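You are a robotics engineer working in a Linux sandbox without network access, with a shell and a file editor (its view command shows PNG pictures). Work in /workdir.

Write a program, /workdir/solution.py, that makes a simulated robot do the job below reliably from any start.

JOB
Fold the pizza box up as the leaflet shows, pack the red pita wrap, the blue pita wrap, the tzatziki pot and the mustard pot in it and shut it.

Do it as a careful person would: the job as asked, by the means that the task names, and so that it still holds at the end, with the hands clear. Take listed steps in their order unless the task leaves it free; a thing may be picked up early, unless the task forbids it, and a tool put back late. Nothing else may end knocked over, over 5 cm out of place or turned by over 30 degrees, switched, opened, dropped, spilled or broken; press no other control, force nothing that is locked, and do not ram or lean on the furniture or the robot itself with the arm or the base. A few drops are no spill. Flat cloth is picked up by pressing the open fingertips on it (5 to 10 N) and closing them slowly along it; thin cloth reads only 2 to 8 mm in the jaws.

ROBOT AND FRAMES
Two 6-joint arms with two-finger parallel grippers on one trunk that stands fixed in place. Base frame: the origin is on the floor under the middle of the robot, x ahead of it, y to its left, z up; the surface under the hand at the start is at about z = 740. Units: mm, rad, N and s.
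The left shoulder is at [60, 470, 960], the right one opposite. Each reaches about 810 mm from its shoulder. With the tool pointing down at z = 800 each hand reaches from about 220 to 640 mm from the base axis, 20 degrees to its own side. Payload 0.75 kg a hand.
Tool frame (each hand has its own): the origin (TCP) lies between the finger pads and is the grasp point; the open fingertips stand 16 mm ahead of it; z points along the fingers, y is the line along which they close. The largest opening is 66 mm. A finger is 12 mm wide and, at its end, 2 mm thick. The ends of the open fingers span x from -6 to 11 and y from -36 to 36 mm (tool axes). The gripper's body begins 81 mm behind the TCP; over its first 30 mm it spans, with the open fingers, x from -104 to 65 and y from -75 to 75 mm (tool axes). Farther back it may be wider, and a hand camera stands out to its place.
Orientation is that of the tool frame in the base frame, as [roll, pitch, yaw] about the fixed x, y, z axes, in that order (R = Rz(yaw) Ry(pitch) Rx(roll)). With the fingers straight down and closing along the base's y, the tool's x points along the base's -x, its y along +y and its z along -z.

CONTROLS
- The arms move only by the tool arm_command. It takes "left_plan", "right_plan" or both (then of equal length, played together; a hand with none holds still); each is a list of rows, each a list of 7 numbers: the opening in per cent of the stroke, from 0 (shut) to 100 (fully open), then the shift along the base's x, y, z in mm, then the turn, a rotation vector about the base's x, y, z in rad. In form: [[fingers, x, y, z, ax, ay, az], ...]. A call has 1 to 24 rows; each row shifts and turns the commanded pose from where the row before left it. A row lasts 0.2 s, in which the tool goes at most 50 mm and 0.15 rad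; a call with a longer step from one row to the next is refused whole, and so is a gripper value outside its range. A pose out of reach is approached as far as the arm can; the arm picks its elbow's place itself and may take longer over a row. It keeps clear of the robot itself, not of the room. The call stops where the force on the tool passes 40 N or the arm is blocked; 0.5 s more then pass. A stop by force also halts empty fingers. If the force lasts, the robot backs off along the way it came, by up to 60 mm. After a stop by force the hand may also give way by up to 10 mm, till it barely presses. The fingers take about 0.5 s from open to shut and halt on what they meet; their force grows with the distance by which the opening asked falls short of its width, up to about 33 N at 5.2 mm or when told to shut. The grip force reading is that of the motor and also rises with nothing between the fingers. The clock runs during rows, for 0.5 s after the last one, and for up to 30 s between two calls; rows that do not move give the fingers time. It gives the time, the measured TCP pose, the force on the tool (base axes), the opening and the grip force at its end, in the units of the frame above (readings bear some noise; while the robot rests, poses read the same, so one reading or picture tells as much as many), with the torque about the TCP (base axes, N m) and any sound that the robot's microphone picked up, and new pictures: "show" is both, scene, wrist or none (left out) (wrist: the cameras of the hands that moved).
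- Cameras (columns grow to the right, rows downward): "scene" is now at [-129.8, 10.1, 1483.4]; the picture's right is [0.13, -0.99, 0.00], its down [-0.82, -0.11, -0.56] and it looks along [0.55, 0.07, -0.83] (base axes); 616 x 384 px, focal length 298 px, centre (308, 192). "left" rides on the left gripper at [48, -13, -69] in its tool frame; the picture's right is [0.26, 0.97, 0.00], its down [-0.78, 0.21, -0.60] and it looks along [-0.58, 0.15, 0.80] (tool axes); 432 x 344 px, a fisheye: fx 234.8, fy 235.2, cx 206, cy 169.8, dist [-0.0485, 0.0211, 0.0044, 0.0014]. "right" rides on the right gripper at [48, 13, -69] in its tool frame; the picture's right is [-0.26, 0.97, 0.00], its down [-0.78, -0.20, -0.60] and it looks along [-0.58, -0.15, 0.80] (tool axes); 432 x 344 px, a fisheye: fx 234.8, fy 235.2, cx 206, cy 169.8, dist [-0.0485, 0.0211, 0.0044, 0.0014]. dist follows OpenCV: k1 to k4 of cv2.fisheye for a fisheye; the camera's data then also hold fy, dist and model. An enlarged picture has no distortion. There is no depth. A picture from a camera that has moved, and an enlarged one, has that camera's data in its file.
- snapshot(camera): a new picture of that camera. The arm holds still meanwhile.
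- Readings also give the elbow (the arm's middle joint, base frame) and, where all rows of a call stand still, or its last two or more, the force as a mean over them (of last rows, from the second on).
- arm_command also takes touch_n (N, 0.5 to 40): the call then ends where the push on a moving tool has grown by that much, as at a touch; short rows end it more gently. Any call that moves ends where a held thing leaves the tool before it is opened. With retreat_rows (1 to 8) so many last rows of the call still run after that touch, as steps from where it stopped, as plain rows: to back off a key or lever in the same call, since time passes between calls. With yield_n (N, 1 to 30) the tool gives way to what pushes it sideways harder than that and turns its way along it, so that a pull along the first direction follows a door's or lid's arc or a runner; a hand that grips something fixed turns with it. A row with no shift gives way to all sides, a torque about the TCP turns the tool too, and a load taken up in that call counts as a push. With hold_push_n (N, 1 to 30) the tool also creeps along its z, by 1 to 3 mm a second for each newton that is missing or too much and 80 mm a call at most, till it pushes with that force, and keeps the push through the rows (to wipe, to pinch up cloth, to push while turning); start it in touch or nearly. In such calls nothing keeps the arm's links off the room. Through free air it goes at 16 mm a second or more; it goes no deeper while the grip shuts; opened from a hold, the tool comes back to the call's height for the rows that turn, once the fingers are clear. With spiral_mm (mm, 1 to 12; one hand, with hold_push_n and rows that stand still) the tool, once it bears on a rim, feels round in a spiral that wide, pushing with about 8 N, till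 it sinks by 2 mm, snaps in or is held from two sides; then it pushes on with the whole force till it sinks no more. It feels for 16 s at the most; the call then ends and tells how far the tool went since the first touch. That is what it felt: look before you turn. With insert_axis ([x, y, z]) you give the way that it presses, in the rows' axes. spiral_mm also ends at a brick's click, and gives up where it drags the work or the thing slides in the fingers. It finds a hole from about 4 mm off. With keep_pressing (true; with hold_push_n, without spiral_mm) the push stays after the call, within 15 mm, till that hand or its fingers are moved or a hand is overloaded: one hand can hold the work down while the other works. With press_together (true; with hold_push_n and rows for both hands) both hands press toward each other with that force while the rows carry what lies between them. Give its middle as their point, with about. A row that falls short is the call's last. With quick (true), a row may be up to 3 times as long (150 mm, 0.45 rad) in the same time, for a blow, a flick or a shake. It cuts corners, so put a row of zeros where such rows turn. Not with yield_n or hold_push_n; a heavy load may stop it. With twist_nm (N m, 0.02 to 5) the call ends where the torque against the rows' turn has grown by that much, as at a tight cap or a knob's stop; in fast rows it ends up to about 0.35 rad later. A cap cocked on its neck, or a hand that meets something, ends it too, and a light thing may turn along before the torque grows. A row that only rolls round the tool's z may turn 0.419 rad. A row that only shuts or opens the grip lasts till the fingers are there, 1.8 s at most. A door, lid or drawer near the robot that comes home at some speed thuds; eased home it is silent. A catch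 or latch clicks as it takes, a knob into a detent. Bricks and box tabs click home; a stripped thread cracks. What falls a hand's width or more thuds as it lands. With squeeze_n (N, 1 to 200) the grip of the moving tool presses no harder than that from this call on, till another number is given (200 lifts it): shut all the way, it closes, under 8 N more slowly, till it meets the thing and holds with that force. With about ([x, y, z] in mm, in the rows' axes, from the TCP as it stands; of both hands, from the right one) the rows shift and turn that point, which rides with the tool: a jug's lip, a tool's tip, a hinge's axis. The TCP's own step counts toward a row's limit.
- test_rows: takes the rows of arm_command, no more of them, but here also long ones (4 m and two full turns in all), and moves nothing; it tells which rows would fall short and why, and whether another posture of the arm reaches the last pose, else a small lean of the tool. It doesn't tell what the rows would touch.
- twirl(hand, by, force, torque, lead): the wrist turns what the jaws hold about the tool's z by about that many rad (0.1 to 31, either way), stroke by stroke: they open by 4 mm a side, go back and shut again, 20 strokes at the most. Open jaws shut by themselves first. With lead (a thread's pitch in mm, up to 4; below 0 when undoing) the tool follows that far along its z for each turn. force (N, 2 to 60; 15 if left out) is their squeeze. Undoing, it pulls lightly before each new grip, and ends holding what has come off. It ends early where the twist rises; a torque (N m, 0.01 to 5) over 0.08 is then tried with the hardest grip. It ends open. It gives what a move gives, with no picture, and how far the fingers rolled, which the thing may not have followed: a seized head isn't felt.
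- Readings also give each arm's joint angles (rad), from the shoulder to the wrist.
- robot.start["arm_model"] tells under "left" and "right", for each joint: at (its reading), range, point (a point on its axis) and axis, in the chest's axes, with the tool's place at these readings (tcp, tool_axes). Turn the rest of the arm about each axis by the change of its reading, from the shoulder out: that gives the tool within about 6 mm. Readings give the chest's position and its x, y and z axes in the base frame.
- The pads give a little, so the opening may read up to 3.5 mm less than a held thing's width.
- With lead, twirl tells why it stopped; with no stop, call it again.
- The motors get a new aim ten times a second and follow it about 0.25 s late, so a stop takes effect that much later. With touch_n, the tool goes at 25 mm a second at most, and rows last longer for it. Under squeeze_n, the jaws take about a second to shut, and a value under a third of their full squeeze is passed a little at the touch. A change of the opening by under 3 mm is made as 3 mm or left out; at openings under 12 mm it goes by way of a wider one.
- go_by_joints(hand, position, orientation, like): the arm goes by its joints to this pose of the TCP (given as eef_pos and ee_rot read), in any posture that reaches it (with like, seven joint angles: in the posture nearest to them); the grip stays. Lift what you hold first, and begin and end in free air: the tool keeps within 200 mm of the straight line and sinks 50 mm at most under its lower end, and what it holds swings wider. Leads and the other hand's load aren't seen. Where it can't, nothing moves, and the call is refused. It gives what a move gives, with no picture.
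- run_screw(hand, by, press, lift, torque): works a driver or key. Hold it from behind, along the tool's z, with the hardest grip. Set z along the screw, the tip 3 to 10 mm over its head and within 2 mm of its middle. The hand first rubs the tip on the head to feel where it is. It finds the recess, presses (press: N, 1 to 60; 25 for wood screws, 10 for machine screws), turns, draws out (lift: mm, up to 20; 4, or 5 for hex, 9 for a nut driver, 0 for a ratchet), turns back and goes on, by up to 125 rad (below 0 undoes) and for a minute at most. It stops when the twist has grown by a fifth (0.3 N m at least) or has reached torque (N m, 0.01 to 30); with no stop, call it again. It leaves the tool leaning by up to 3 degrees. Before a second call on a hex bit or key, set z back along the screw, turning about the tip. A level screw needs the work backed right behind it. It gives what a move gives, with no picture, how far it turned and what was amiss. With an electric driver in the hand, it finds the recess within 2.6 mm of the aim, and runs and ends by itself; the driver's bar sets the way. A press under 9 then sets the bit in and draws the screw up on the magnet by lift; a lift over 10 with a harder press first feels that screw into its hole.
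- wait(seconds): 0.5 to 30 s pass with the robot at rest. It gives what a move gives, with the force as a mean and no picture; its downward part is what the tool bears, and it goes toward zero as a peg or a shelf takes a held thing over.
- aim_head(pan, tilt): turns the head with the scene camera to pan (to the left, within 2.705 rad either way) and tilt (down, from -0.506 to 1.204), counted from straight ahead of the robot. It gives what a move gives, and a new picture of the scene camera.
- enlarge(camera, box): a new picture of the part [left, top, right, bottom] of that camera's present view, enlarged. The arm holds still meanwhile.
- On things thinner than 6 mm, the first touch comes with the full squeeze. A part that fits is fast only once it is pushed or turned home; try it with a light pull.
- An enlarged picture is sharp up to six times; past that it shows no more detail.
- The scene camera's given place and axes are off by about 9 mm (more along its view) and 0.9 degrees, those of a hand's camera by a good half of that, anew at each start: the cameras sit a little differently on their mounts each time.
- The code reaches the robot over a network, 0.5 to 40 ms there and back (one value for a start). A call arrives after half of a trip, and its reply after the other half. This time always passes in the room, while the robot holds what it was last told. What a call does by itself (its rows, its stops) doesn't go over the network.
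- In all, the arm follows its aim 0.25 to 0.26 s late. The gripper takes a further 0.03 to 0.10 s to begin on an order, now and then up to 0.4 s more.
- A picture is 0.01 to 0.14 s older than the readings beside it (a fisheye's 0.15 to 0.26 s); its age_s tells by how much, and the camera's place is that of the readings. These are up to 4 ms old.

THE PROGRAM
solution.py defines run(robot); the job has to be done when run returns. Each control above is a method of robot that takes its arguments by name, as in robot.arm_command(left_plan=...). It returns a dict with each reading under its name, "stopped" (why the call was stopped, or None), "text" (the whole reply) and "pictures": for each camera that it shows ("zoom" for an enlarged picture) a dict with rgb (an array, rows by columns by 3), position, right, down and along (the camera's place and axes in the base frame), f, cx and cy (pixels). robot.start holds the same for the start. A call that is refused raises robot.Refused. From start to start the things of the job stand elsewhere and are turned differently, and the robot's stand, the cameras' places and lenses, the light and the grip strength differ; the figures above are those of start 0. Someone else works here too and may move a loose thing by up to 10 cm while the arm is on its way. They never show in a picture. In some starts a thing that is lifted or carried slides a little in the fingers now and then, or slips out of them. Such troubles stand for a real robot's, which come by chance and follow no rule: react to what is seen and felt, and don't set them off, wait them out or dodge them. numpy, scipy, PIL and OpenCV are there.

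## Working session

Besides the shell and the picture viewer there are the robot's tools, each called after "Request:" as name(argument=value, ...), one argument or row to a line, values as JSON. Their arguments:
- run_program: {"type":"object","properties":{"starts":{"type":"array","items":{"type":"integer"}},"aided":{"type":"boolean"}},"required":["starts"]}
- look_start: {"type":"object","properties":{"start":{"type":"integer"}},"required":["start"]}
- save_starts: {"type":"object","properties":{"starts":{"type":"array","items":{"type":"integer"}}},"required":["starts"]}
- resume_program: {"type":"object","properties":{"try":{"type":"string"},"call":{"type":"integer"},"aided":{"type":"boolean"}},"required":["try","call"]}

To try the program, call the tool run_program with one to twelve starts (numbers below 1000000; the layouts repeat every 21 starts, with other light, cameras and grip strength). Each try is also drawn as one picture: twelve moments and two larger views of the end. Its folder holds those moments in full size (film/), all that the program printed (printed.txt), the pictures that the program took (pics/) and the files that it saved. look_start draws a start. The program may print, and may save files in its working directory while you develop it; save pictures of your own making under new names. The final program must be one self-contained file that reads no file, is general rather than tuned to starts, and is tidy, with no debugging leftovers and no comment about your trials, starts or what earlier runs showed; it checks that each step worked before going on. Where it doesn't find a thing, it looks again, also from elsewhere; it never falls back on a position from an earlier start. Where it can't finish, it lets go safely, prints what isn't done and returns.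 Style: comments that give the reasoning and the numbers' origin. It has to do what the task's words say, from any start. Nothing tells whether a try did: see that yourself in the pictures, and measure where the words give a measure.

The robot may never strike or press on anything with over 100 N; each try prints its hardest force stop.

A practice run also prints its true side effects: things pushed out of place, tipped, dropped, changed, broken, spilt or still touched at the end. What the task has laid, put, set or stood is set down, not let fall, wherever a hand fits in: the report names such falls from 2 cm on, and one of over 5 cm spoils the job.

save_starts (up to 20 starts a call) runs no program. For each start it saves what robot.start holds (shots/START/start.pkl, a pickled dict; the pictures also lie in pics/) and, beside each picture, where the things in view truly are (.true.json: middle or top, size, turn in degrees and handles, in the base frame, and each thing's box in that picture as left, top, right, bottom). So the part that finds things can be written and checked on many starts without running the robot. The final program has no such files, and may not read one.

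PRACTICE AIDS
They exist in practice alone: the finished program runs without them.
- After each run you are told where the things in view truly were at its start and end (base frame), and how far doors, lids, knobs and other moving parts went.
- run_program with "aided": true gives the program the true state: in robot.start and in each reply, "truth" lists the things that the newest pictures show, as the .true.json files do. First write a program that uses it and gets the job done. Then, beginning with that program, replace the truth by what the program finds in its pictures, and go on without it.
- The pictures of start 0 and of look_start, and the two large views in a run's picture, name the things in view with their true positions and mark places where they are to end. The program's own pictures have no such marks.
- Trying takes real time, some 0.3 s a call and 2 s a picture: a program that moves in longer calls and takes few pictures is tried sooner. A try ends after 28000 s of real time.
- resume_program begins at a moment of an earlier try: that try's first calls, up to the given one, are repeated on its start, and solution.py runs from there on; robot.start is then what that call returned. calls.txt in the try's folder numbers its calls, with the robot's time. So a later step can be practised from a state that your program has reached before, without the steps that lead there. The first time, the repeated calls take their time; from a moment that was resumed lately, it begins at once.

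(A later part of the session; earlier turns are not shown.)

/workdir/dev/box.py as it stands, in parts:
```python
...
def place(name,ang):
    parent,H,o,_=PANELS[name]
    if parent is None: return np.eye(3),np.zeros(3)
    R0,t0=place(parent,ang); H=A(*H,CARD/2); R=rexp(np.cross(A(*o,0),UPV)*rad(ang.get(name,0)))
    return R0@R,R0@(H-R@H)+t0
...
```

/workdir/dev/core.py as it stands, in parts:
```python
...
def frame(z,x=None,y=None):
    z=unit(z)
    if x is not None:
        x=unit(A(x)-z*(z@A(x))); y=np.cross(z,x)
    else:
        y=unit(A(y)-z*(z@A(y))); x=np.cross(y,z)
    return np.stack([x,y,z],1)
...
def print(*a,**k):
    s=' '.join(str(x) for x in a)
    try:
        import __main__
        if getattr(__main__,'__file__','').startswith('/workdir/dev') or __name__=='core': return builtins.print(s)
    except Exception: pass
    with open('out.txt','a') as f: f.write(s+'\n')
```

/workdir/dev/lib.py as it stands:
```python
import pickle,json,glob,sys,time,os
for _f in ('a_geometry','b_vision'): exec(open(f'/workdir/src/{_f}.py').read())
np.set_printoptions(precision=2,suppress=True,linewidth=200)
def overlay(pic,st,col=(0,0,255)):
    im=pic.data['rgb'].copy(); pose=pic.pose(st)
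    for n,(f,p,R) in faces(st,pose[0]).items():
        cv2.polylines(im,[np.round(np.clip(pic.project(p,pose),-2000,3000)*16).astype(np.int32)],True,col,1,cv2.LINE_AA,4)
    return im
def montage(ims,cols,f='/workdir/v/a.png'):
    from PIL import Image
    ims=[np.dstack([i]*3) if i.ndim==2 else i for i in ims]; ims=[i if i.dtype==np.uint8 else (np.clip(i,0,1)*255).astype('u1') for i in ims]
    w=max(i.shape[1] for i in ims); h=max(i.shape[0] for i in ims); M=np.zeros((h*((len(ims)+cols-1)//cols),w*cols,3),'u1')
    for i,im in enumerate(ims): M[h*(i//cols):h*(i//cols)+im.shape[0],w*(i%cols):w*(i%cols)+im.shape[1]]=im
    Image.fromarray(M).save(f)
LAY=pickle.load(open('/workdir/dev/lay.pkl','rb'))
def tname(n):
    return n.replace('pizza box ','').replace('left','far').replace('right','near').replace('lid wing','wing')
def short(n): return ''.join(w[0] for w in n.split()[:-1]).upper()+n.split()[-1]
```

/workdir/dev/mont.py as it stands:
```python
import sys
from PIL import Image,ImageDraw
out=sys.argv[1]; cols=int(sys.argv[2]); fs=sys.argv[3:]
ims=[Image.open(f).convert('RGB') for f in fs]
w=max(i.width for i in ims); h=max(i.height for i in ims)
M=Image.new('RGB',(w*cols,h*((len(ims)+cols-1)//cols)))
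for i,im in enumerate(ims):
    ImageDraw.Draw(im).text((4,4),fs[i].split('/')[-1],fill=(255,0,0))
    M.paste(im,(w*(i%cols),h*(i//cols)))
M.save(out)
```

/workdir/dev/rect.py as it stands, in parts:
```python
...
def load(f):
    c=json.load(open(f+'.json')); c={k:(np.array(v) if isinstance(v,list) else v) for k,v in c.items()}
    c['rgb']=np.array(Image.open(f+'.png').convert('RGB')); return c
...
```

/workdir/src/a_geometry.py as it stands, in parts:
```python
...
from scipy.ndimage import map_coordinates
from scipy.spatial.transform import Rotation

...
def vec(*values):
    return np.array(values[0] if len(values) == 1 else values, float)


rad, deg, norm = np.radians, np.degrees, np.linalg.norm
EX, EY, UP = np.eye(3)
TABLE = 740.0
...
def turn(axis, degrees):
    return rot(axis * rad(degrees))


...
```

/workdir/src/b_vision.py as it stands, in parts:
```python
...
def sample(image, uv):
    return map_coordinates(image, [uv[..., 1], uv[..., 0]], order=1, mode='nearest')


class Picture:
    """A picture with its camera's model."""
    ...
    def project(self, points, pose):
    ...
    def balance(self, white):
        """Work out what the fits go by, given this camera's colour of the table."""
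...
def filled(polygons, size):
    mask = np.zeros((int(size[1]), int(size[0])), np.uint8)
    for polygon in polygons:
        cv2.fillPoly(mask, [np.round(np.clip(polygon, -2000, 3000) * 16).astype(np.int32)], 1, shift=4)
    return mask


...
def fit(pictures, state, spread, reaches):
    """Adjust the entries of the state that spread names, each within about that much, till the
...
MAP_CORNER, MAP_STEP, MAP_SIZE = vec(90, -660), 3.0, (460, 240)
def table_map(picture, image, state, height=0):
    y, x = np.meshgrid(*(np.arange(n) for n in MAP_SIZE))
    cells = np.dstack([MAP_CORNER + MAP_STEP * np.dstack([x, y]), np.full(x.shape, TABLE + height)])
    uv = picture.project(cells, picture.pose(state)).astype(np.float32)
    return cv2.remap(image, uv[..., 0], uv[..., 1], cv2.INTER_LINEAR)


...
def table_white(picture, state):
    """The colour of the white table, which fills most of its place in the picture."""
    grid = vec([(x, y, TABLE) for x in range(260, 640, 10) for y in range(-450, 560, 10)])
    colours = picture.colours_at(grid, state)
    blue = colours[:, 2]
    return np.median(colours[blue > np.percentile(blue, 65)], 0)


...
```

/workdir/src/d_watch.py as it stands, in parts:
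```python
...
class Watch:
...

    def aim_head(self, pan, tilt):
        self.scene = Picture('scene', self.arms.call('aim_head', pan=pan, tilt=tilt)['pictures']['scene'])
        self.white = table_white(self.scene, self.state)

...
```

```bash
cd /workdir && cat dev/box.py && sed -n 1,140p dev/f1.py
```

```text
UPV=A(0,0,1); EX=A(1,0,0); EY=A(0,1,0); TIP=A(2,0,16); CARD=3.2
def _both(half): return half+[(-x,y) for x,y in half[::-1]]
PANELS={'base':(None,(0,0),(0,1),_both([(100,105),(100,-105)])),
 'front wall':('base',(0,106.5),(0,1),_both([(103,157.3),(103,108)])),
 'wall top':('front wall',(0,155.7),(0,1),_both([(99.6,162.4),(99.8,157.3)])),
 'inner wall':('wall top',(0,162.4),(0,1),_both([(40,211),(41,214),(73,214),(74,211),(96.5,211),(99.6,162.4)])),
 'back wall':('base',(0,-106.5),(0,-1),_both([(103,-108),(103,-157.3)])),
 'lid':('back wall',(0,-155.6),(0,-1),_both([(98.3,-157.3),(98.3,-360.3)])),
 'lid flap':('lid',(0,-358.6),(0,-1),_both([(91.5,-360.3),(80.5,-400.5)]))}
for _n,_s in (('left',1),('right',-1)):
    _m=lambda P:[(_s*x,y) for x,y in P][::_s]
    PANELS[_n+' side']=('base',(_s*101.5,0),(_s,0),_m([(151.2,105),(151.2,-105),(103,-105),(103,105)]))
    PANELS[_n+' front ear']=(_n+' side',(_s*127,103.3),(0,1),_m([(105,164.5),(140.5,164.5),(149.7,144),(149.7,105),(104.7,105)]))
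    PANELS[_n+' back ear']=(_n+' side',(_s*127,-103.3),(0,-1),_m([(149.7,-105),(149.7,-141),(140.5,-161),(104.5,-161),(104.7,-105)]))
    PANELS[_n+' lid wing']=('lid',(_s*97,-270),(_s,0),_m([(98.3,-163),(108,-167),(119,-178),(129,-193),(136.7,-208),(136.7,-337.5),(98.3,-352)]))
def place(name,ang):
    parent,H,o,_=PANELS[name]
    if parent is None: return np.eye(3),np.zeros(3)
    R0,t0=place(parent,ang); H=A(*H,CARD/2); R=rexp(np.cross(A(*o,0),UPV)*rad(ang.get(name,0)))
    return R0@R,R0@(H-R@H)+t0
def finger(k=0,gap=0):
    """points on the edges of the shut pair of fingers (k=0) or of one finger, in tool axes"""
    s=np.arange(0,60,1.5); t=2+.39*s
    ys=(-t,t) if k==0 else (k*gap/2+0*t,k*(gap/2+t))
    return np.vstack([np.c_[2+a*(5+.3*s),y,16-s] for a in (-1,0,1) for y in ys])
def against(name,ang,at,R,k=0,gap=0,off=0,face=-1,sink=0):
    """TCP at which the finger touches the panel's face with its tip over the flat point at; with sink, at is on the free edge and the tip that far below it"""
    Rp,t=place(name,ang); poly=A(PANELS[name][3]); pts=finger(k,gap)@R.T; n=Rp[:,2]*-face
    p=Rp@A(*at,CARD*(face>0))+t-R@A(2,k*gap/2,16)
    if sink:
        sink=min(sink,(p+pts)[:,2].min()-3); p=p+R[:,2]*sink/-R[2,2]; q=Rp@A(*at,0)+t; o=unit(n*A(1,1,0))
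        p=p-o*((pts+p-q)[np.abs((pts+p-q)[:,2])<2]@o).max()
    f=(pts+p-t)@Rp; m=((f[:,:2]>poly.min(0)-.1)&(f[:,:2]<poly.max(0)+.1)).all(1)
    if m.any():
        d=(f[m,2].max() if face<0 else CARD-f[m,2].min()); p=p-n*(max(d,0) if sink else d)
    return p-n*off,n
def tool(lean,tilt,x=None,y=None):
    """fingers pointing down and, by tilt degrees, towards lean"""
    return frame(unit(A(*lean,0))*np.sin(rad(tilt))-UPV*np.cos(rad(tilt)),x=None if x is None else A(*x,0),y=None if y is None else A(*y,0))
def halfw(R,o,s): return abs(R[:,0]@o)*(5+.30*s)+abs(R[:,1]@o)*(2+.39*s)
def low(R): return 5*abs(R[2,0])+2*abs(R[2,1])
VERB=1
class Job:
    def __init__(s,g): s.g=g; s.c=None
    def look(s):
        s.g.zoom(A(420,60,740),125); t=s.g.log[-1]['r']['truth']; d={x['name']:x for x in t}
        s.c,s.Rb=true_box(t)
        for x in t:
            if 'axis' in x and x['name'].split('box ')[1] in ('front wall','back wall','lid'):
                a=A(x['axis']); a*=np.sign(a@s.Rb[:,0]); y=np.arctan2(a[1],a[0])
                if 'pizza box lid' not in d or abs(d['pizza box lid']['centre'][2]-741)>=2: s.Rb=Rz((y+rad(d['pizza box']['yaw']-180+360*(d['pizza box']['yaw']<0)))/2)
                break
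        if VERB>1: s.g.angles('look')
    def W(s,p,R,grip=0,F=0,pt=TIP):
        R=s.Rb@R; return (s.c+s.Rb@A(p)-R@pt,R,grip,F if np.isscalar(F) else s.Rb@F)
    def tip(s,h,pt=TIP):
        p,R=s.g.pose(h); return s.Rb.T@(p+R@pt-s.c)
    def rep(s,tag,h):
        g=s.g; g.angles(f"{tag} #{len(g.log)} tip={s.tip(h)} F={s.Rb.T@g.force(h)} gap={g.r[h+'_finger_gap']}")
    def travel(s,zs=870,**to):
        g=s.g; P={}
        for h,(p,R,grip,*_) in to.items():
            p0,R0=g.des[h]; a=A(*p0[:2],max(p0[2],zs)); b=A(*p[:2],max(p[2]+30,zs))
            qa,qb=ik(h,a,R0),ik(h,b,R); n=int(max(np.abs(qa-qb).max()/.12,np.linalg.norm(a-b)/35))+1
            P[h]=[(a,R0,None,0)]+[(*fk(h,qa+(qb-qa)*k/n),grip,0) for k in range(1,n+1)]+[(p+UPV*d,R,grip,0) for d in (26,20,15)]
        g.move(step=42,turn=.14,**P); e=[g.pose(h)[0]-g.des[h][0] for h in to]; g.trim(*to)
        g.move(step=4,**{h:to[h][:3] for h in to}); e2=[g.pose(h)[0]-g.des[h][0] for h in to]; g.trim(*to)
        if VERB and np.abs(e2).max()>2: print('   travel',*e,*e2)
    def hold(s,h,at,o=0*EX,F=25,Fr=6,flip=None):
        if flip is None: flip=h=='right' and at[1]>-50
        R=tool((.3,-.95*SIDE[h]),32,x=(.3,-.95*SIDE[h])) if flip else tool((.3,-.95*SIDE[h]),35,x=(-.3,.95*SIDE[h]))
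        s.travel(**{h:s.W((*at,12),R)}); z=3.2+low(R)
        s.g.move(step=6,**{h:[s.W((*at,z),R),s.W((*at,z),R,0,-UPV*F),s.W((*at,z),R,0,o*Fr-UPV*F)]})
    def drag(s,to,yaw=0,F=7):
        g=s.g; at={'left':A(0,30,3.2),'right':A(30,-250,3.2)}
        R={h:tool((.6,-.8*SIDE[h]),20,x=(-.6,.8*SIDE[h])) for h in SIDE}
        c0=s.c; y0=np.arctan2(s.Rb[1,0],s.Rb[0,0]); c1=A(*to,740)
        P=lambda h,k,dz,F:(c0+(c1-c0)*k+Rz(y0+(yaw-y0)*k)@at[h]+UPV*(dz+low(R[h]))-R[h]@TIP,R[h],0,F)
        s.travel(**{h:P(h,0,10,0) for h in SIDE})
        g.move(step=4,**{h:[P(h,0,-2,0),P(h,0,-2,F),P(h,0,-2,F)] for h in SIDE})
        g.move(step=6,**{h:[P(h,k,-2,F) for k in np.linspace(0,1,6)[1:]]+[P(h,1,-2,F)] for h in SIDE})
        for h in SIDE: print('drag',g.pose(h)[0]-g.des[h][0],g.force(h))
        g.move(step=12,**{h:[P(h,1,0,0),P(h,1,30,0)] for h in SIDE})
    def lift(s,h,dz=30):
        g=s.g; p,R=g.des[h]; g.move(free=False,step=12,**{h:[(p,R,None,0),(p+UPV*dz,R,None,0)]})
    def wait(s,t): s.g.call('wait',seconds=t)
    def pry(s,h,H,o,L,flip,name,Fr=6,N=23,d=10,hold=3):
        for k in range(3):
            if s.pry1(h,H,o,L,flip,name,Fr,N,d,hold): return
            s.park(h); s.look()
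        raise Stopped('pry')
    def pry1(s,h,H,o,L,flip,name,Fr,N,d,hold):
        """H on the hinge line at table height; flip=+1: tool y points outward"""
        g=s.g; G=L+d; gap=lambda:g.r[h+'_finger_gap']; z0=2.4; log=name+':'
        def P(phi,gp=G,z=0,F=0,grip=None,Fr=0,out=0):
            phi=rad(phi); e=o*np.cos(phi)+UPV*np.sin(phi); R=frame(o*np.sin(phi)-UPV*np.cos(phi),y=flip*e)
            return s.W(H+o*(out-d)+UPV*(z+z0),R,gp/.66 if grip is None else grip,-UPV*F-o*Fr,pt=A(2,-flip*gp/2,16))
        tip=lambda k:s.tip(h,A(2,k*flip*gap()/2,16))-H
        th=lambda:g.truth[name]['now'] if g.truth[name]['t']>=g.r['time_s']-.5 else -99
        s.travel(**{h:P(-6,z=9,out=7)})
        g.move(step=3,**{h:[P(-6,z=3.4,out=7),P(-6,z=3.4,F=14,out=7)]}); zo=tip(1)[2]
        g.move(step=3,turn=.03,**{h:[P(f,F=14,out=7) for f in (-2.5,0,0)]}); zi=tip(-1)[2]; z0=zi
        f0=deg(np.arcsin((zo-zi)/G))-.1; log+=f' zo={zo:.1f} zi={zi:.1f} out={tip(1)@o-L:.1f}'
        g.move(step=2,turn=.03,**{h:[P(f0-2,z=2,F=4,out=7),P(f0-2,z=2,F=4,out=-2,Fr=2)]})
        for i in range(3):
            e=tip(1)@o-L; log+=f' {e:.1f}/{tip(1)[2]-zo:.1f}'
            if e<-.5: break
            g.move(step=2,**{h:[P(f0-2,z=2,F=4,out=-2,Fr=4+2*i)]})
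        shut=(G-22)/.66; slid=tip(1)@o-L
        for level,(S,a,n) in enumerate(((11,22,9),(8,38,16))):
            Q=lambda f,gp=G,F=N,grip=shut,Fr=Fr:P(f,gp,0,F,grip,Fr,slid)
            if level: f0+=1; g.move(turn=.06,**{h:[Q(f0,wide,12,None,0),Q(f0,wide,N,None,0)]})
            else: g.move(turn=.02,**{h:[P(f0-2,z=2,F=12,out=slid,Fr=3),Q(f0,G,N,None)]})
            g.move(step=2,squeeze_n=S,**{h:[Q(f0)]*4})
            for i in range(5):
                g0=gap(); s.wait(.5)
                if g0-gap()<.3: break
            log+=f' | seat d={-tip(-1)@o:.0f} g={gap()}'
            for i in range(4):
                eo,ei=tip(1)[2]-zo,tip(-1)[2]-zi; log+=f' {eo:.1f}/{ei:.1f}'
                if level or (eo<.15 and ei<.25): break
                f0-=np.clip(deg((eo-ei)/G)*1.3,-.7,.7); g.move(**{h:[Q(f0)]*2})
            g.move(turn=.07,show='wrist',**{h:[Q(f,G-level*f/6) for f in np.linspace(f0,a,n+1)[1:]]}); log+=f' [{a}: {th():.0f} g={gap()} d={-tip(-1)@o:.0f} F={np.linalg.norm(g.force(h)):.0f}]'
            ok=gap()>G-(10,16)[level]
            if ok: s.wait(hold)
            wide=min(66,G+6)
            g.move(show='wrist',**{h:[Q(a,gp,12,None,0) for gp in [*np.arange(gap()+4,wide-2,5),wide]]}); log+=f' rest {th():.0f}'
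            if not ok: break
        g.move(show='wrist',squeeze_n=200,**{h:[P(a,66,0,0),P(a,66,10,0),P(a*.6,66,50,0)]}); print(log,th(),g.truth['pizza box']['centre'])
        return ok
    def on(s,name,ang,at,R,F=0,k=0,gap=0,E=0,**kw):
        p,n=against(name,ang,at,R,k,gap,**kw); e=place(name,ang)[0]@A(*PANELS[name][2],0); return s.W(p,R,gap/.66,n*F-e*E,pt=np.zeros(3))
    def stroke(s,h,name,at,R,a,b,F,ang=lambda t,back:{},hold=7,back=None,sink=0,k=0,Fmax=0,tol=1.5):
        g=s.g; gap=60*abs(k); P=lambda th,F=0,E=0,b=0:s.on(name,{**ang(th,b),name:th},at,R,F,k,gap,E=E,sink=sink)
        p,n=against(name,{**ang(a,0),name:a},at,R,k,gap,sink=sink); p0=s.W(p-unit(n*A(1,1,0))*10,R,gap/.66,pt=np.zeros(3))
        s.travel(**{h:p0})
        g.move(step=6,show='wrist',**{h:[P(t,np.interp(t,(a,a+20,130,b),(1.5,3.5,5,F)),np.interp(t,(50,70),(5,0)) if sink else 0) for t in [*range(a,b,6),b]]}); s.rep('fold',h)
        for i in range(8):
            e=g.des[h][0]-g.pose(h)[0]; n=unit(g.ff[h]); lag=e@n; f=np.linalg.norm(g.ff[h])
            if lag<tol or f>=(Fmax or F+6): break
            g.move(show='wrist',**{h:[(None,None,None,g.ff[h]+n*np.clip(lag*1.2,2,6))]*2}); s.rep(f' more {lag:.1f} {f:.0f}',h)
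        s.wait(hold)
        g.move(step=8,show='wrist',**{h:[P(t,b=1) for t in range(b,back or int(b*.45),-12)]}); s.rep('back',h)
        s.lift(h,60)
    def sides(s,pry=1):
        for n,sg,Y,d in (('right side',-1,0,10),('left side',1,45,8))*pry:
            s.pry('left',A(sg*101.5,Y,0),sg*EX,49.7,1,n,d=d); s.park('left'); s.look()
        s.hold('right',(0,-90),F=24,Fr=0); s.look()
        for n,sg,tilt in (('right side',-1,0),('left side',1,15)):
            s.stroke('left',n,(sg*151.2,50),tool((0,-1),tilt,y=(-1,0)),22,163,14,sink=15,k=-sg,Fmax=30,tol=.7,back=80); s.look()
    def ear(s,h,sg,e,lean,tilt,flip,b,gap=56):
        g=s.g; n=('right','left')[sg>0]; name=n+(' back ear',' front ear')[e>0]; side=n+' side'
        def P(a,w,F=0):
            ang={side:w,name:a}; Rp,t=place(side,ang); poly=A(PANELS[side][3])
            for psi in rad(np.arange(60,-70,-1.)):
                d=A(sg*np.sin(psi),e*np.cos(psi)); R=tool(lean,tilt,y=flip*d)
                p,nn=against(name,ang,(sg*127,e*144),R,flip,gap); f=(p+finger(-flip,gap)@R.T-t)@Rp
                m=sg*f[:,0]<151.2
                if f[m,2].min()<CARD: break
            return s.W(p,R,gap/.66,nn*F,pt=np.zeros(3))
        s.travel(**{h:P(-62,104)})
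        g.move(step=6,show='wrist',**{h:[P(a,np.interp(a,(-62,-20),(104,84)),1.5) for a in range(-54,31,12)]}); s.rep('ear',h)
        g.move(step=6,show='wrist',**{h:[P(a,84,1.5) for a in [*range(40,b,10),b]]}); s.rep('ear',h)
        s.wait(7)
        g.move(step=8,show='wrist',**{h:[P(a,np.interp(a,(60,110),(96,86))) for a in range(b,60,-12)]}); s.rep('back',h)
        s.lift(h,60)
    def ears(s):
        for sg in (-1,1): s.ear('left',sg,1,(1,0),8,1,138); s.look()
        s.lift('right'); s.hold("right",(0,-290),F=24,Fr=0); s.look()
        s.ear('left',-1,-1,(1,0),8,-1,152); s.look(); s.ear('left',1,-1,(.9,-.4),30,-1,152)
        s.lift('right'); s.park(); s.look()
    def nudge(s,h='left'):
        g=s.g
        for n,sg,tilt in (('right side',-1,0),('left side',1,15)):
            R=tool((0,-1),tilt,y=(-1,0)); P=lambda th,F=0:s.on(n,{n:th},(sg*151.2,60),R,F,-sg,60,sink=15)
            s.travel(**{h:P(68)}); g.move(step=4,show='wrist',**{h:[P(80),P(95,3),P(95,3),P(95,3)]}); s.rep('nudge',h)
```

```bash
cd /workdir && sed -n 141,260p dev/f1.py; cat dev/coll.py; cat dev/res.sh dev/last.sh
```

```text
            g.move(step=4,show='wrist',**{h:[P(80)]}); s.rep('back',h); s.lift(h,60)
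    def front(s):
        g=s.g; h='left'
        s.pry(h,A(0,162.4,0),EY,48.6,1,'inner wall',d=13); s.park(h); s.look(); s.hold('right',(0,-30),F=24,Fr=0); s.look(); s.nudge(); s.look()
        def G(f,t,gap,lower=0):
            Rp,p=place('inner wall',{'front wall':f,'wall top':t*.4,'inner wall':t*.6}); R=frame(-Rp[:,1],y=-Rp[:,2])
            return s.W(Rp@A(0,196,CARD/2)+p,R,gap/.66,pt=A(2,lower*(gap/2-CARD/2),16))
        R=frame((0,-1,-1),y=(0,1,-1)); L=lambda Y,z:s.W((0,Y,z),R,26/.66,pt=A(2,13,16))
        s.travel(**{h:L(222,4)}); g.move(step=4,show='wrist',**{h:[L(199,3.5)]}); s.rep('under',h)
        g.move(step=4,show='wrist',**{h:[L(199,10),L(196,18),G(0,45,26,1)]}); s.rep('up',h)
        g.move(step=4,show='wrist',**{h:[G(0,45,gp,1) for gp in (20,14,8)]+[G(0,45,0)]*3}); s.rep('grip',h)
        g.move(step=6,turn=.06,show='wrist',**{h:[G(f,np.interp(f,(0,60,94),(45,20,10)),0) for f in range(4,95,6)]}); s.rep('raised',h)
        s.wait(7)
        g.move(step=6,turn=.06,show='wrist',**{h:[G(f,10,0) for f in range(88,55,-6)]+[G(58,10,20)]*3}); s.rep('back',h)
        p,R=g.des[h]; g.move(step=10,show='wrist',**{h:(p-R[:,2]*40,R,None)}); s.rep('off',h); s.lift(h,40)
    def roll(s):
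        g=s.g; h='left'; s.look()
        def P(f,t,gap=None,F=0,off=0,tilt=0):
            ang={'front wall':f,'wall top':t/2,'inner wall':t/2}; R=tool((0,-1),tilt,y=(0,1))
            if gap is None: gap=110-(against('inner wall',ang,(0,198),R,-1,0)[0]+R@TIP)[1]
            return s.on('inner wall',ang,(0,198),R,F,-1,gap,off=off)
        s.travel(**{h:P(53,10,50,0,12,20)})
        g.move(step=5,show='wrist',**{h:[P(53+37*k,10+25*k,50,3*k,0,20) for k in np.linspace(0,1,9)]}); s.rep('wall',h)
        g.move(step=5,show='wrist',**{h:[P(90,t,50,6,0,np.interp(t,(35,90),(20,0))) for t in range(42,106,7)]}); s.rep('flat',h)
        g.move(step=5,show='wrist',**{h:[P(90,t,None,(6,3)[t>130]) for t in (112,120,128,136,143,150)]}); s.rep('down',h)
        s.pinch()
    def pinch(s):
        g=s.g; h='left'; R=tool((0,-1),0,y=(0,1)); Q=lambda gap,z=6.5,grip=None:s.W((0,109-gap/2,z),R,gap/.66 if grip is None else grip)
        g.move(step=4,show='wrist',**{h:[Q(34,18),Q(39,11),Q(39)]}); s.rep('low',h)
        s.lift('right')
        r=g.move(show='wrist',**{h:[Q(39,grip=0)]*8}); s.rep('pinch',h); print([l for l in r['text'].split('\n') if 'sound' in l or 'click' in l])
        s.wait(2); g.move(show='wrist',**{h:[Q(39,grip=40)]*3}); s.rep('open',h); s.lift(h,70); s.look()
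        R=tool((0,-1),0,x=(0,-1)); s.travel(**{h:s.W((0,102.5,62),R)})
        for F in (0,18,26):
            g.move(step=3,show='wrist',**{h:[s.W((0,102.5,53),R,0,F)]*2}); s.rep(f'press {F}',h)
        s.lift(h,40); s.park(); s.look()
    def tipup(s):
        g=s.g; h='left'; s.hold('right',(0,-146),F=24,Fr=0,flip=1); s.look(); H=A(0,-106.5,1.6); R=tool((0,-1),45,y=(0,1))
        P=lambda f,F=0,off=0:s.W(H+Rx(rad(f))@(A(0,108.1+1.5+off,34)-H),R,0,-Rx(rad(f))@EY*F)
        s.travel(**{h:P(0,0,10)}); g.move(step=4,show='wrist',**{h:[P(0),P(0,8),P(0,8)]}); s.rep('touch',h)
        for a in (0,30,60): g.move(step=10,show='wrist',**{h:[P(f,8) for f in range(a+5,a+31,5)]}); s.rep('tip',h)
        g.move(show='wrist',**{h:[P(90,24)]}); s.rep('press',h); s.lift('right',20); s.away()
    def away(s):
        g=s.g; p,R=g.des['right']; g.move(step=15,right=(p-R[:,2]*70,R,None)); s.park('right')
    def look2(s):
        s.g.zoom(A(420,60,740),125); d={x['name'][10:]:x for x in s.g.log[-1]['r']['truth']}
        if 'lid' in d:
            a=A(d['lid']['axis']); a*=np.sign(a@s.Rb[:,0]); s.Rb=Rz(np.arctan2(a[1],a[0])); s.c=A(*d['lid']['centre'][:2],740)+s.Rb@A(0,257.5,0)
    def wings(s):
        g=s.g; s.look=s.look2; s.look()
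        for n,H,o,L in (('right lid wing',A(-97,-290,0),-EX,39.7),('left lid wing',A(97,-290,0),EX,39.7),('lid flap',A(0,-358.6,0),-EY,41.9)):
            s.pry('right',H,o,L,-1,n,d=12); s.park('right'); s.look()
        for n,sg in (('right lid wing',-1),('left lid wing',1)):
            s.stroke('right',n,(sg*136.7,-240),tool((0,1),25,y=(1,0)),30,158,7,sink=10,k=sg,Fmax=14,tol=1,back=80); s.look()
        s.stroke('right','lid flap',(0,-400.5),tool((0,1),0,y=(0,1)),30,170,8,sink=10,k=-1,Fmax=14,tol=1,back=80); s.park('right'); s.look()
        del s.look
    def lower(s,to):
        g=s.g; h='left'; H=A(0,-106.5,1.6); R=tool((0,-1),45,y=(0,1))
        P=lambda f,F=0,off=0:s.W(H+Rx(rad(f))@(A(0,108.1+1.5+off,34)-H),R,0,-Rx(rad(f))@EY*F)
        g.move(step=8,show='wrist',**{h:[P(90,6)]+[P(f,4) for f in range(85,54,-5)]+[P(55,0,5),P(55,0,40)]}); s.rep('let',h); s.look2()
        def G(f,gap,back=0):
            R=Rx(rad(f))@tool((1,0),28,y=(0,1)); return s.W(H+Rx(rad(f))@(A(0,103.2,38)-H)-R[:,2]*back,R,gap/.66,pt=np.zeros(3))
        s.travel(zs=1010,**{h:G(54,50,50)}); g.move(step=8,show='wrist',**{h:[G(54,50)]}); s.rep('round',h)
        g.move(squeeze_n=15,show='wrist',**{h:[G(54,0)]*6}); s.rep('grip',h)
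        g.move(step=12,show='wrist',**{h:[G(f,0) for f in (*range(48,0,-6),0)]}); s.rep('down',h)
        s.c=A(*to,740); s.Rb=np.eye(3); g.move(step=12,show='wrist',**{h:[G(0,0)]}); s.rep('moved',h)
        g.move(step=12,**{h:[G(0,30)]*4+[G(0,30,60)]}); s.park(h); s.look()
    def slack(s,h,p,R):
        q=ik(h,p,R)
        if q is None: return -9
        return min((585-np.linalg.norm(p-R[:,2]*HAND-A(60,470*SIDE[h],960)))/150,(q-QLO).min(),(QHI-q).min(),abs(q[4])-.2)
    def pack(s,h,name,at,across,S):
        g=s.g; g.aim(.55*SIDE[h],.95); t=g.truth[name]; print(t); c=A(*t['centre'][:2],761); wrap='wrap' in name; best=(-99,)
        to=s.c+s.Rb@A(*at,21+3.2); a1=np.arctan2(*(s.Rb@across)[1::-1])
        for a0 in rad(t['yaw']+A(0,180)) if wrap else rad(np.arange(0,360,15)):
            for tilt in range(-40,41,5):
                for a in (a1,a1+np.pi):
                    R0,R1=(Rz(x)@tool((0,1),tilt,y=(1,0)) for x in (a0,a))
                    m=min(s.slack(h,p+UPV*z,R) for p,R in ((c,R0),(to,R1)) for z in (0,120))
                    k=min(m,.12)*500-abs(tilt)+min(m,.5)*10
                    if k>best[0]: best=(k,R0,R1,tilt,m)
        _,R0,R1,tilt,m=best; print('tilt',tilt,m)
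        s.travel(zs=900,**{h:(c+UPV*45,R0,100)}); g.move(step=8,show='wrist',**{h:(c,R0,100)})
        g.move(squeeze_n=S,**{h:[(c,R0,0)]*9}); print('grip',g.r[h+'_finger_gap'],g.r[h+'_grip_force'],g.pose(h)[0]-c)
        g.move(step=10,show='wrist',**{h:(c+UPV*40,R0,0)}); print('up',g.r[h+'_finger_gap'],g.pose(h)[0]-g.des[h][0],g.force(h))
        s.travel(zs=(880,930)[h=='right'],**{h:(to+UPV*50,R1,0)}); g.move(step=6,show='wrist',**{h:(to,R1,0)}); w=g.r[h+'_finger_gap']; print('down',w,g.pose(h)[0]-to,g.force(h))
        g.move(step=10,**{h:[(to,R1,min(100,(w+9)/.66))]*3+[(to+UPV*70,R1,None)]}); s.park(h,zs=(880,930)[h=='right']); s.look(); print(g.truth[name]['centre'],to,g.truth[name]['yaw'])
    def wall(s,gap,back=0):
        R=tool((1,0),0,y=(0,1)); return s.W(A(0,103.2,44)-R[:,2]*back,R,gap/.66,pt=np.zeros(3))
    def close(s,b0):
        g=s.g; h='right'; R=tool((.3,.95),45,x=(-.3,-.95))
        s.travel(left=s.wall(30,30)); g.move(step=6,left=s.wall(30)); g.move(squeeze_n=20,left=[s.wall(0)]*6); s.rep('grip','left')
        def P(t,F=0,off=0):
            ang={'back wall':min(t,90),'lid':max(0,t-90)}; Rp,p=place('lid',ang); pts=(finger()-TIP)@R.T
            tip=Rp@A(0,-360+np.interp(t,(60,100),(12,22)),0)+p; f=(pts+tip-p)@Rp; m=f[:,1]>-361
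            return s.W(tip-Rp[:,2]*(f[m,2].max()+off),R,0,Rp[:,2]*F)
        p=P(b0,0,12); p0=(p[0]+s.Rb@A(0,-40,0),*p[1:]); s.travel(zs=900,right=p0); g.move(step=8,show='wrist',right=p); s.rep('under',h)
        for a,b in ((b0,60),(60,90),(90,120)):
            g.move(step=10,show='wrist',right=[P(t,1) for t in np.linspace(a,b,8)[1:]]); s.rep('lid',h); s.g.zoom(s.c+A(0,-50,100),90)
        g.move(squeeze_n=200,left=[s.wall(30)]*3); g.move(step=10,left=[s.wall(30,40)]); s.park('left')
        for a,b in ((120,145),(145,162),(162,172),(172,180)):
            g.move(step=5,show='wrist',right=[P(t,2) for t in np.linspace(a,b,6)[1:]]); s.rep('lid',h); s.g.zoom(s.c+A(0,0,60),70); g.angles()
        for F in (6,12):
            g.move(show='wrist',right=[P(180,F)]*3); s.rep('press',h)
        s.wait(7); g.move(step=3,show='wrist',right=[P(180,0),P(170),P(160)]); s.rep('off',h); s.lift(h,100); s.park(h,zs=950)
        for i in range(3): s.g.zoom(s.c+A(0,0,60),70); g.angles(); s.wait(20)
    def park(s,*hs,zs=870):
        s.travel(zs,**{h:(A(330,470*SIDE[h],950),tool((1,0),0,x=(-1,0)),0) for h in hs or SIDE})
def run(robot):
    g=Rig(robot,OFF4); j=Job(g)
    try: job(g,j)
    finally: g.save()
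from core import *
from scipy.spatial import cKDTree, ConvexHull
def hexa(lo,hi):   # two rectangles (x0,x1,y0,y1,z)
    return A([[x,y,r[4]] for r in (lo,hi) for x in r[:2] for y in r[2:4]])
def pieces(h,gap):
    g=gap/2; P={}
    for s in (1,-1):
        P['finger%+d'%s]=hexa((-3,7,s*g,s*(g+2),16),(-25,25,s*(g+2),s*(g+28),-50))
        P['carr%+d'%s]=hexa((-25,25,s*(g+2),s*(g+28),-50),(-25,25,s*(g+2),s*(g+28),-70))
    P['bar']=hexa((-30,30,-75,75,-66),(-30,30,-75,75,-100))
    P['d405']=hexa((-112,-65,-25,25,-90),(-112,-65,-25,25,-138)); P['neck']=hexa((-70,-20,-15,15,-105),(-70,-20,-15,15,-128))
    y=-14*SIDE[h]; P['cam']=hexa((30,65,y-11,y+11,-66),(30,65,y-11,y+11,-92))
    P['wrist']=hexa((-32,32,-32,32,-100),(-32,32,-32,32,-230))
    return P
def surf(V,d=6):
    V=V.reshape(2,2,2,3); n=[max(2,int(np.linalg.norm(np.diff(V,axis=a),axis=-1).max()/d)+2) for a in range(3)]
    u,v,w=np.meshgrid(*[np.linspace(0,1,k) for k in n],indexing='ij'); m=(u%1==0)|(v%1==0)|(w%1==0); u,v,w=u[m],v[m],w[m]
    return sum(V[i,j,k]*((u if i else 1-u)*(v if j else 1-v)*(w if k else 1-w))[:,None] for i in (0,1) for j in (0,1) for k in (0,1))
_c={}
def handpts(h,gap):
    k=(h,round(gap))
    if k not in _c:
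        P={n:surf(V) for n,V in pieces(h,k[1]).items()}; _c[k]=(np.vstack(list(P.values())),np.concatenate([[n]*len(v) for n,v in P.items()]))
    return _c[k]
def armpts(h,p,R,gap):
    P,N=handpts(h,gap); P=P@R.T+p; q=ik(h,p,R)
    if q is None: return P,N
    _,_,_,(p0,p1,p2)=fk(h,q,True); z=unit(p2-p1); F=frame(z,x=[.01,.02,1])
    V=surf(hexa((-32,32,-32,32,-20),(-32,32,-32,32,320)),10)@F.T+p1
    return np.vstack([P,V]),np.r_[N,['fore']*len(V)]
def clear(L,R):
    a,na=armpts('left',*L); b,nb=armpts('right',*R); d,j=cKDTree(b).query(a); i=d.argmin()
    return round(d[i],1),na[i],nb[j[i]]
def reach(h,p,R):
    q=ik(h,p,R)
    return None if q is None else deg(np.minimum(q-QLO,QHI-q)).min().round()
#!/bin/bash
# prints the last run's log and puts its last n zooms in v/a.png
cd /workdir; d=$(dev/last.sh); echo $d; cat $d/out.txt; n=${1:-1}
python3 dev/mont.py v/a.png $(( n>1 ? 2 : 1 )) $(ls $d/pics/*zoom.png | tail -$n); date +%T
#!/bin/bash
ls -d /workdir/runs/*/ | sort | tail -1 | sed 's:/$::'
```

```bash
cd /workdir && cat > /tmp/t1.py <<'E'
exec(open('/workdir/dev/lib.py').read())
ims=[]
for s in (0,14):
    L=pickle.load(open(f'/workdir/runs/060_start{s}/log.pkl','rb'))
    Z=[e for e in L if e['name']=='enlarge'][-7:]
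    for e in (Z[0],Z[3],Z[4],Z[5]): ims.append(e['r']['pictures']['zoom']['rgb'])
    print(ims[-1].shape)
    for x in Z[0]['r']['truth']:
        if 'pizza' not in x['name']: print(x)
montage([cv2.resize(i,None,fx=.8,fy=.8,interpolation=cv2.INTER_AREA) for i in ims],2)
E
python3 /tmp/t1.py
```

```text
(384, 616, 3)
{'name': 'red pita wrap', 'centre': [251.0, 479.0, 757.0], 'size': [44.0, 136.0, 34.0], 'yaw': -18.0, 'tilt': 0, 'foot_top_z': [740.0, 774.0]}
{'name': 'blue pita wrap', 'centre': [415.0, -390.0, 757.0], 'size': [44.0, 136.0, 34.0], 'yaw': 120.0, 'tilt': 0, 'foot_top_z': [740.0, 774.0]}
{'name': 'tzatziki pot', 'centre': [436.0, 506.0, 756.0], 'size': [55.0, 55.0, 32.0], 'yaw': -3.0, 'tilt': 0, 'foot_top_z': [740.0, 772.0]}
{'name': 'mustard pot', 'centre': [263.0, -275.0, 756.0], 'size': [55.0, 55.0, 32.0], 'yaw': -131.0, 'tilt': 0, 'foot_top_z': [740.0, 772.0]}
(384, 616, 3)
{'name': 'red pita wrap', 'centre': [392.0, 493.0, 757.0], 'size': [44.0, 136.0, 34.0], 'yaw': -121.0, 'tilt': 0, 'foot_top_z': [740.0, 774.0]}
{'name': 'blue pita wrap', 'centre': [531.0, -413.0, 757.0], 'size': [44.0, 136.0, 34.0], 'yaw': -7.0, 'tilt': 0, 'foot_top_z': [740.0, 774.0]}
{'name': 'tzatziki pot', 'centre': [326.0, 352.0, 756.0], 'size': [55.0, 55.0, 32.0], 'yaw': 31.0, 'tilt': 0, 'foot_top_z': [740.0, 772.0]}
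{'name': 'mustard pot', 'centre': [417.0, -347.0, 756.0], 'size': [55.0, 55.0, 32.0], 'yaw': 177.0, 'tilt': 0, 'foot_top_z': [740.0, 772.0]}
{'name': 'light bulb', 'centre': [200.0, 670.0, 1060.0], 'size': [60.0, 57.0, 108.0], 'yaw': 90.0, 'tilt': 0, 'foot_top_z': [1006.0, 1114.0]}
{'name': 'light bulb', 'centre': [120.0, 670.0, 1060.0], 'size': [60.0, 57.0, 108.0], 'yaw': 90.0, 'tilt': 0, 'foot_top_z': [1006.0, 1114.0]}
```

View /workdir/v/a.png

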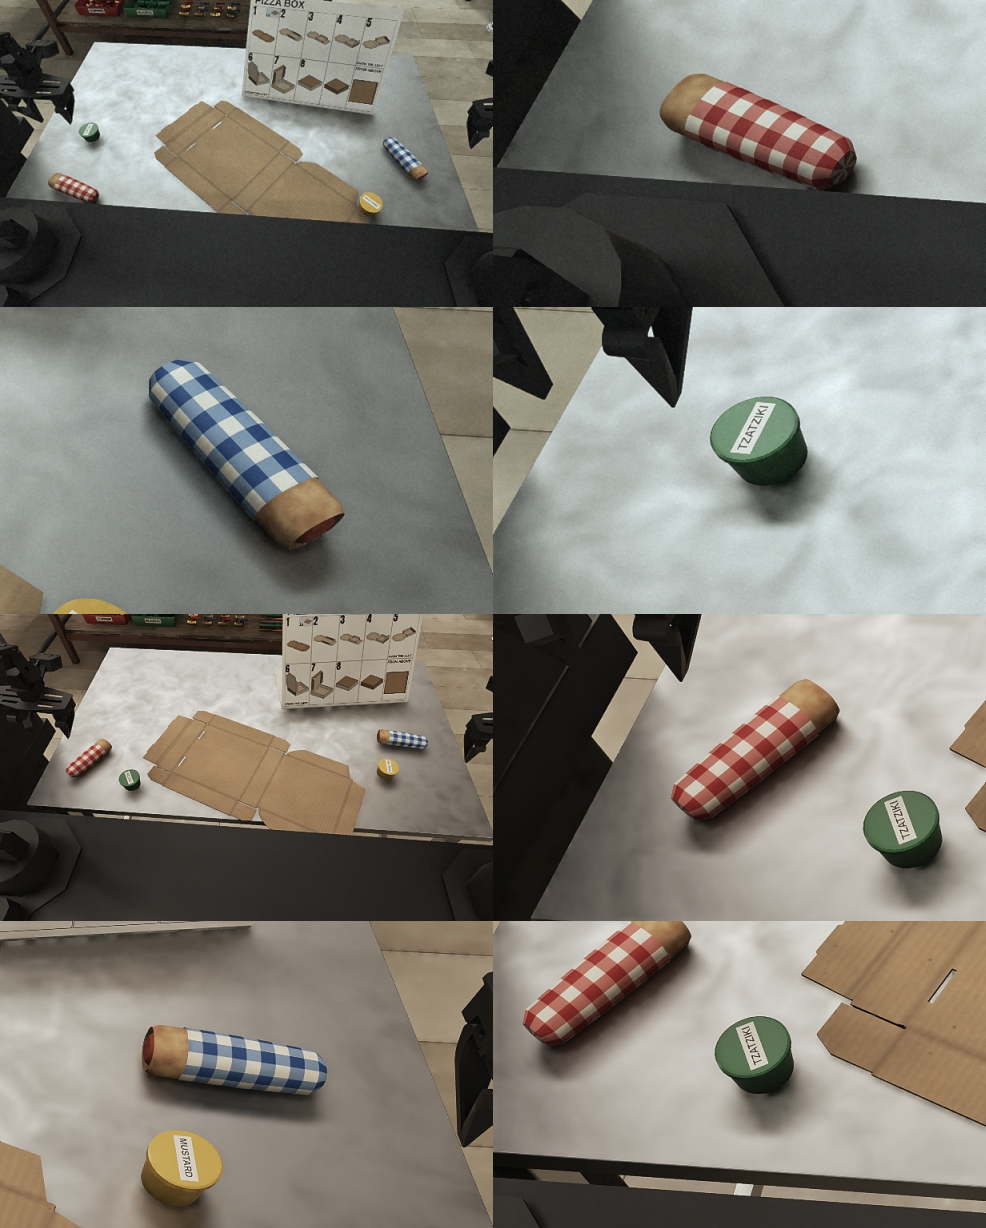

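```bash
cd /workdir && cat > src/b_wares.py <<'E'


# ------------------------------------------------------------------------------ wraps and pots

def hoops(sizes):
    """Points round a thing: for each (height, half width, half height), an ellipse about z."""
    a = np.linspace(0, 2 * np.pi, 24, endpoint=False)
    return np.vstack([np.c_[u * np.cos(a), v * np.sin(a), h + 0 * a] for h, u, v in sizes])


# The coloured part of each kind of thing, about the middle of its underside. A wrap is
# 136 x 44 x 34 and lies along x, where 28 mm of bread stick out of its paper; a pot tapers
# from its lid, 55 across and 32 high.
WRAP = hoops([(-68, 8, 6), (-62, 18, 14), (-52, 22, 17), (40, 22, 17)])[:, [2, 0, 1]] + UP * 17
POT = hoops([(0, 20, 20), (28, 27.5, 27.5), (32, 27.5, 27.5)])
BREAD = vec(54, 0, 25)

# Each thing's shape, and a test of its colour on how much red outweighs green and green blue.
Thing = namedtuple('Thing', 'shape colour')
THINGS = {
    'red pita wrap': Thing(WRAP, lambda rg, gb: (rg > 0.2) & (gb < 0.1)),
    'blue pita wrap': Thing(WRAP, lambda rg, gb: (rg + gb < -0.14) & (gb < -0.05)),
    'tzatziki pot': Thing(POT, lambda rg, gb: (rg < -0.08) & (gb > 0.03)),
    'mustard pot': Thing(POT, lambda rg, gb: (gb > 0.19) & (rg < 0.45 * gb))}


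def put_at(points, place):
    """Points of a thing that stands on the table at place = (x, y, yaw), in the base frame."""
    return points @ turn(UP, place[2]).T + (place[0], place[1], TABLE)


def hues(picture):
    r, g, b = np.moveaxis(picture.rgb, 2, 0) + 0.02
    return (r - g) / (r + g), (g - b) / (g + b)


def spot_thing(picture, state, name):
    """Rough (x, y) of the largest patch of a thing's colour on the table, or None."""
    coloured = THINGS[name].colour(*hues(picture)) & (picture.rgb.max(2) > 0.12)
    patch = (table_map(picture, coloured.astype(np.float32), state, 24) > 0.5) & (table_map(picture, np.ones(coloured.shape), state, 24) > 0)
    x, y = (MAP_CORNER + MAP_STEP * np.dstack(np.indices(patch.shape))).transpose(2, 0, 1)
    patch &= ON_TABLE(x, y)
    # The closing joins the squares of a wrap's paper.
    count, labels = cv2.connectedComponents(cv2.morphologyEx(patch.astype(np.uint8), cv2.MORPH_CLOSE, np.ones((5, 5))))
    areas = np.bincount(labels[patch], minlength=count + 1) * MAP_STEP ** 2
    if areas.max() < 400:
        return None
    largest = labels == areas.argmax()
    return vec(x[largest].mean(), y[largest].mean())


def ON_TABLE(x, y):
    return (x > 170) & (x < 790) & (y > -620) & (y < 690)


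def fit_thing(picture, state, name, near):
    """Place of a thing that stands about at near: where its shape reaches as far in every
    direction of the picture as its colour does. Also gives the share of directions that fit."""
    shape, pose = THINGS[name].shape, picture.pose(state)
    middle = vec(*near[:2], TABLE + 20)
    scale = norm(picture.project(middle + pose[1][:, 0], pose) - picture.project(middle, pose))    # pixels a mm
    rg, gb = hues(picture)
    coloured = (THINGS[name].colour(rg, gb) & (picture.rgb.max(2) > 0.1)).astype(np.uint8)
    coloured = cv2.morphologyEx(coloured, cv2.MORPH_OPEN, np.ones((3, 3)))
    _, labels = cv2.connectedComponents(cv2.dilate(coloured, np.ones((int(12 * scale) + 1,) * 2)))
    around = filled([picture.project(hoops([(0, 45, 45)]) + middle, pose)], picture.size)
    votes = np.bincount(labels[(around & coloured) > 0], minlength=1)
    if votes.max() < 200 * scale ** 2:
        return None, 0
    compass = hoops([(0, 1, 1)])[:, :2].T
    seen = (np.argwhere((labels == votes.argmax()) & (coloured > 0))[:, ::-1] @ compass).max(0)

    def errors(place):
        return ((picture.project(put_at(shape, place), pose) @ compass).max(0) - seen) / scale

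    def cost(result):
        # Of the two ways round that a wrap may lie, the right one has brown bread at its end.
        bread = sample(rg + gb, picture.project(put_at(BREAD[None], result.x), pose))[0]
        return result.cost - 150 * np.clip(bread, 0, 0.3)

    tries = [least_squares(errors, (*near[:2], yaw), loss='cauchy', f_scale=2, diff_step=1e-3, max_nfev=30)
             for yaw in (range(15, 360, 45) if shape is WRAP else [15])]
    best = min(tries, key=cost)
    return best.x, (np.abs(best.fun) < 4).mean()
E
sed -i 's/^from scipy.spatial.transform import Rotation/from scipy.optimize import least_squares\n&/' src/a_geometry.py
sed -i "s/('a_geometry','b_vision')/('a_geometry','b_vision','b_wares')/" dev/lib.py
cat > /tmp/t2.py <<'E'
exec(open('/workdir/dev/lib.py').read())
ims=[]
for s in (0,3,12,14,18,19,28):
    L=pickle.load(open(f'/workdir/runs/060_start{s}/log.pkl','rb'))
    st=L[-1]['state']; sc=Picture('scene',[e for e in L if e['name']=='aim_head'][0]['r']['pictures']['scene']); white=table_white(sc,st)
    Z=[e for e in L if e['name']=='enlarge'][-7:]; T={x['name']:x for e in Z for x in e['r']['truth']}
    P=[Picture('scene',e['r']['pictures']['zoom']).balance(white) for e in Z]
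    print(s,'box',vec(st['x'],st['y'])-T['pizza box']['centre'][:2])
    for n,p in zip(THINGS,P[3:]):
        t0=time.time(); near=spot_thing(P[0],st,n); pl,q=fit_thing(p,st,n,near); t=T[n]
        print('  ',n[:4],near-t['centre'][:2],pl[:2]-t['centre'][:2],round((pl[2]-t['yaw'])%360),round(q,2),round(time.time()-t0,2))
        if s in (0,14,19):
            im=p.data['rgb'].copy(); uv=p.project(put_at(THINGS[n].shape,pl),p.pose(st)); m=THINGS[n].colour(*hues(p))
            im[(cv2.morphologyEx(m.astype('u1'),cv2.MORPH_GRADIENT,np.ones((2,2)))>0)]=(255,0,255)
            cv2.polylines(im,[cv2.convexHull(np.round(uv).astype(np.int32))],True,(0,255,255),1); ims.append(im[42:342,158:458])
montage(ims,4)
E
python3 /tmp/t2.py
```

```text
0 box [ 7.28 -3.7 ]
   red  [  0.53 -11.48] [7.95 1.6 ] 89 0.96 0.07
   blue [5.64 6.27] [11.26 -1.88] 84 0.75 0.07
   tzat [ -2.44 -14.63] [ 7.93 -2.01] 25 1.0 0.04
   must [ 3.86 -4.14] [ 2.76 -3.25] 113 0.96 0.04
3 box [0.86 0.03]
   red  [ 10.89 -12.17] [15.42 -1.93] 95 0.58 0.07
   blue [-12.98 -16.31] [ -1.11 -15.32] 94 0.62 0.07
   tzat [4.48 5.08] [4.07 2.95] 26 1.0 0.04
   must [-5.05  1.07] [-3.92 -1.56] 132 0.96 0.04
12 box [ 0.41 -1.54]
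   red  [ 4.98 -9.88] [14.6  -1.92] 100 0.67 0.07
   blue [-19.78   2.85] [ 0.12 -4.74] 89 0.75 0.06
   tzat [ -8.6 -11.1] [ 1.98 -0.12] 201 1.0 0.04
   must [-10.74   1.55] [-5.43 -1.88] 356 1.0 0.04
14 box [ 9.17 -0.18]
   red  [-12.88   2.78] [6.95 0.46] 89 0.96 0.06
   blue [ -0.09 -10.27] [ 8.6  -0.98] 91 0.46 0.07
   tzat [ 5.65 -1.11] [ 7.92 -0.63] 341 1.0 0.04
   must [4.72 2.04] [7.46 0.31] 195 1.0 0.04
18 box [8.95 5.49]
   red  [14.99  0.04] [17.9  10.41] 100 0.67 0.07
   blue [25.62 11.11] [26.17  7.22] 83 0.62 0.07
   tzat [-6.71  2.06] [3.18 7.57] 91 1.0 0.04
   must [14.31  5.68] [13.24  5.63] 52 1.0 0.04
19 box [-0.89  2.55]
   red  [ 8.07 18.56] [-1.7   5.03] 91 0.54 0.07
   blue [-3.19 -8.16] [ 5.24 -4.88] 97 0.67 0.07
   tzat [-2.75  1.83] [-3.9   0.89] 349 1.0 0.04
   must [0.18 1.93] [1.01 0.65] 48 1.0 0.03
28 box [-3.78  4.  ]
   red  [-9.78 -9.45] [-4.42  5.21] 90 0.96 0.06
   blue [-23.29 -21.41] [-1.38  1.91] 87 0.83 0.07
   tzat [-8.48  1.92] [-4.56  4.99] 172 1.0 0.04
   must [-4.15  4.51] [-4.49  3.15] 125 1.0 0.04
```

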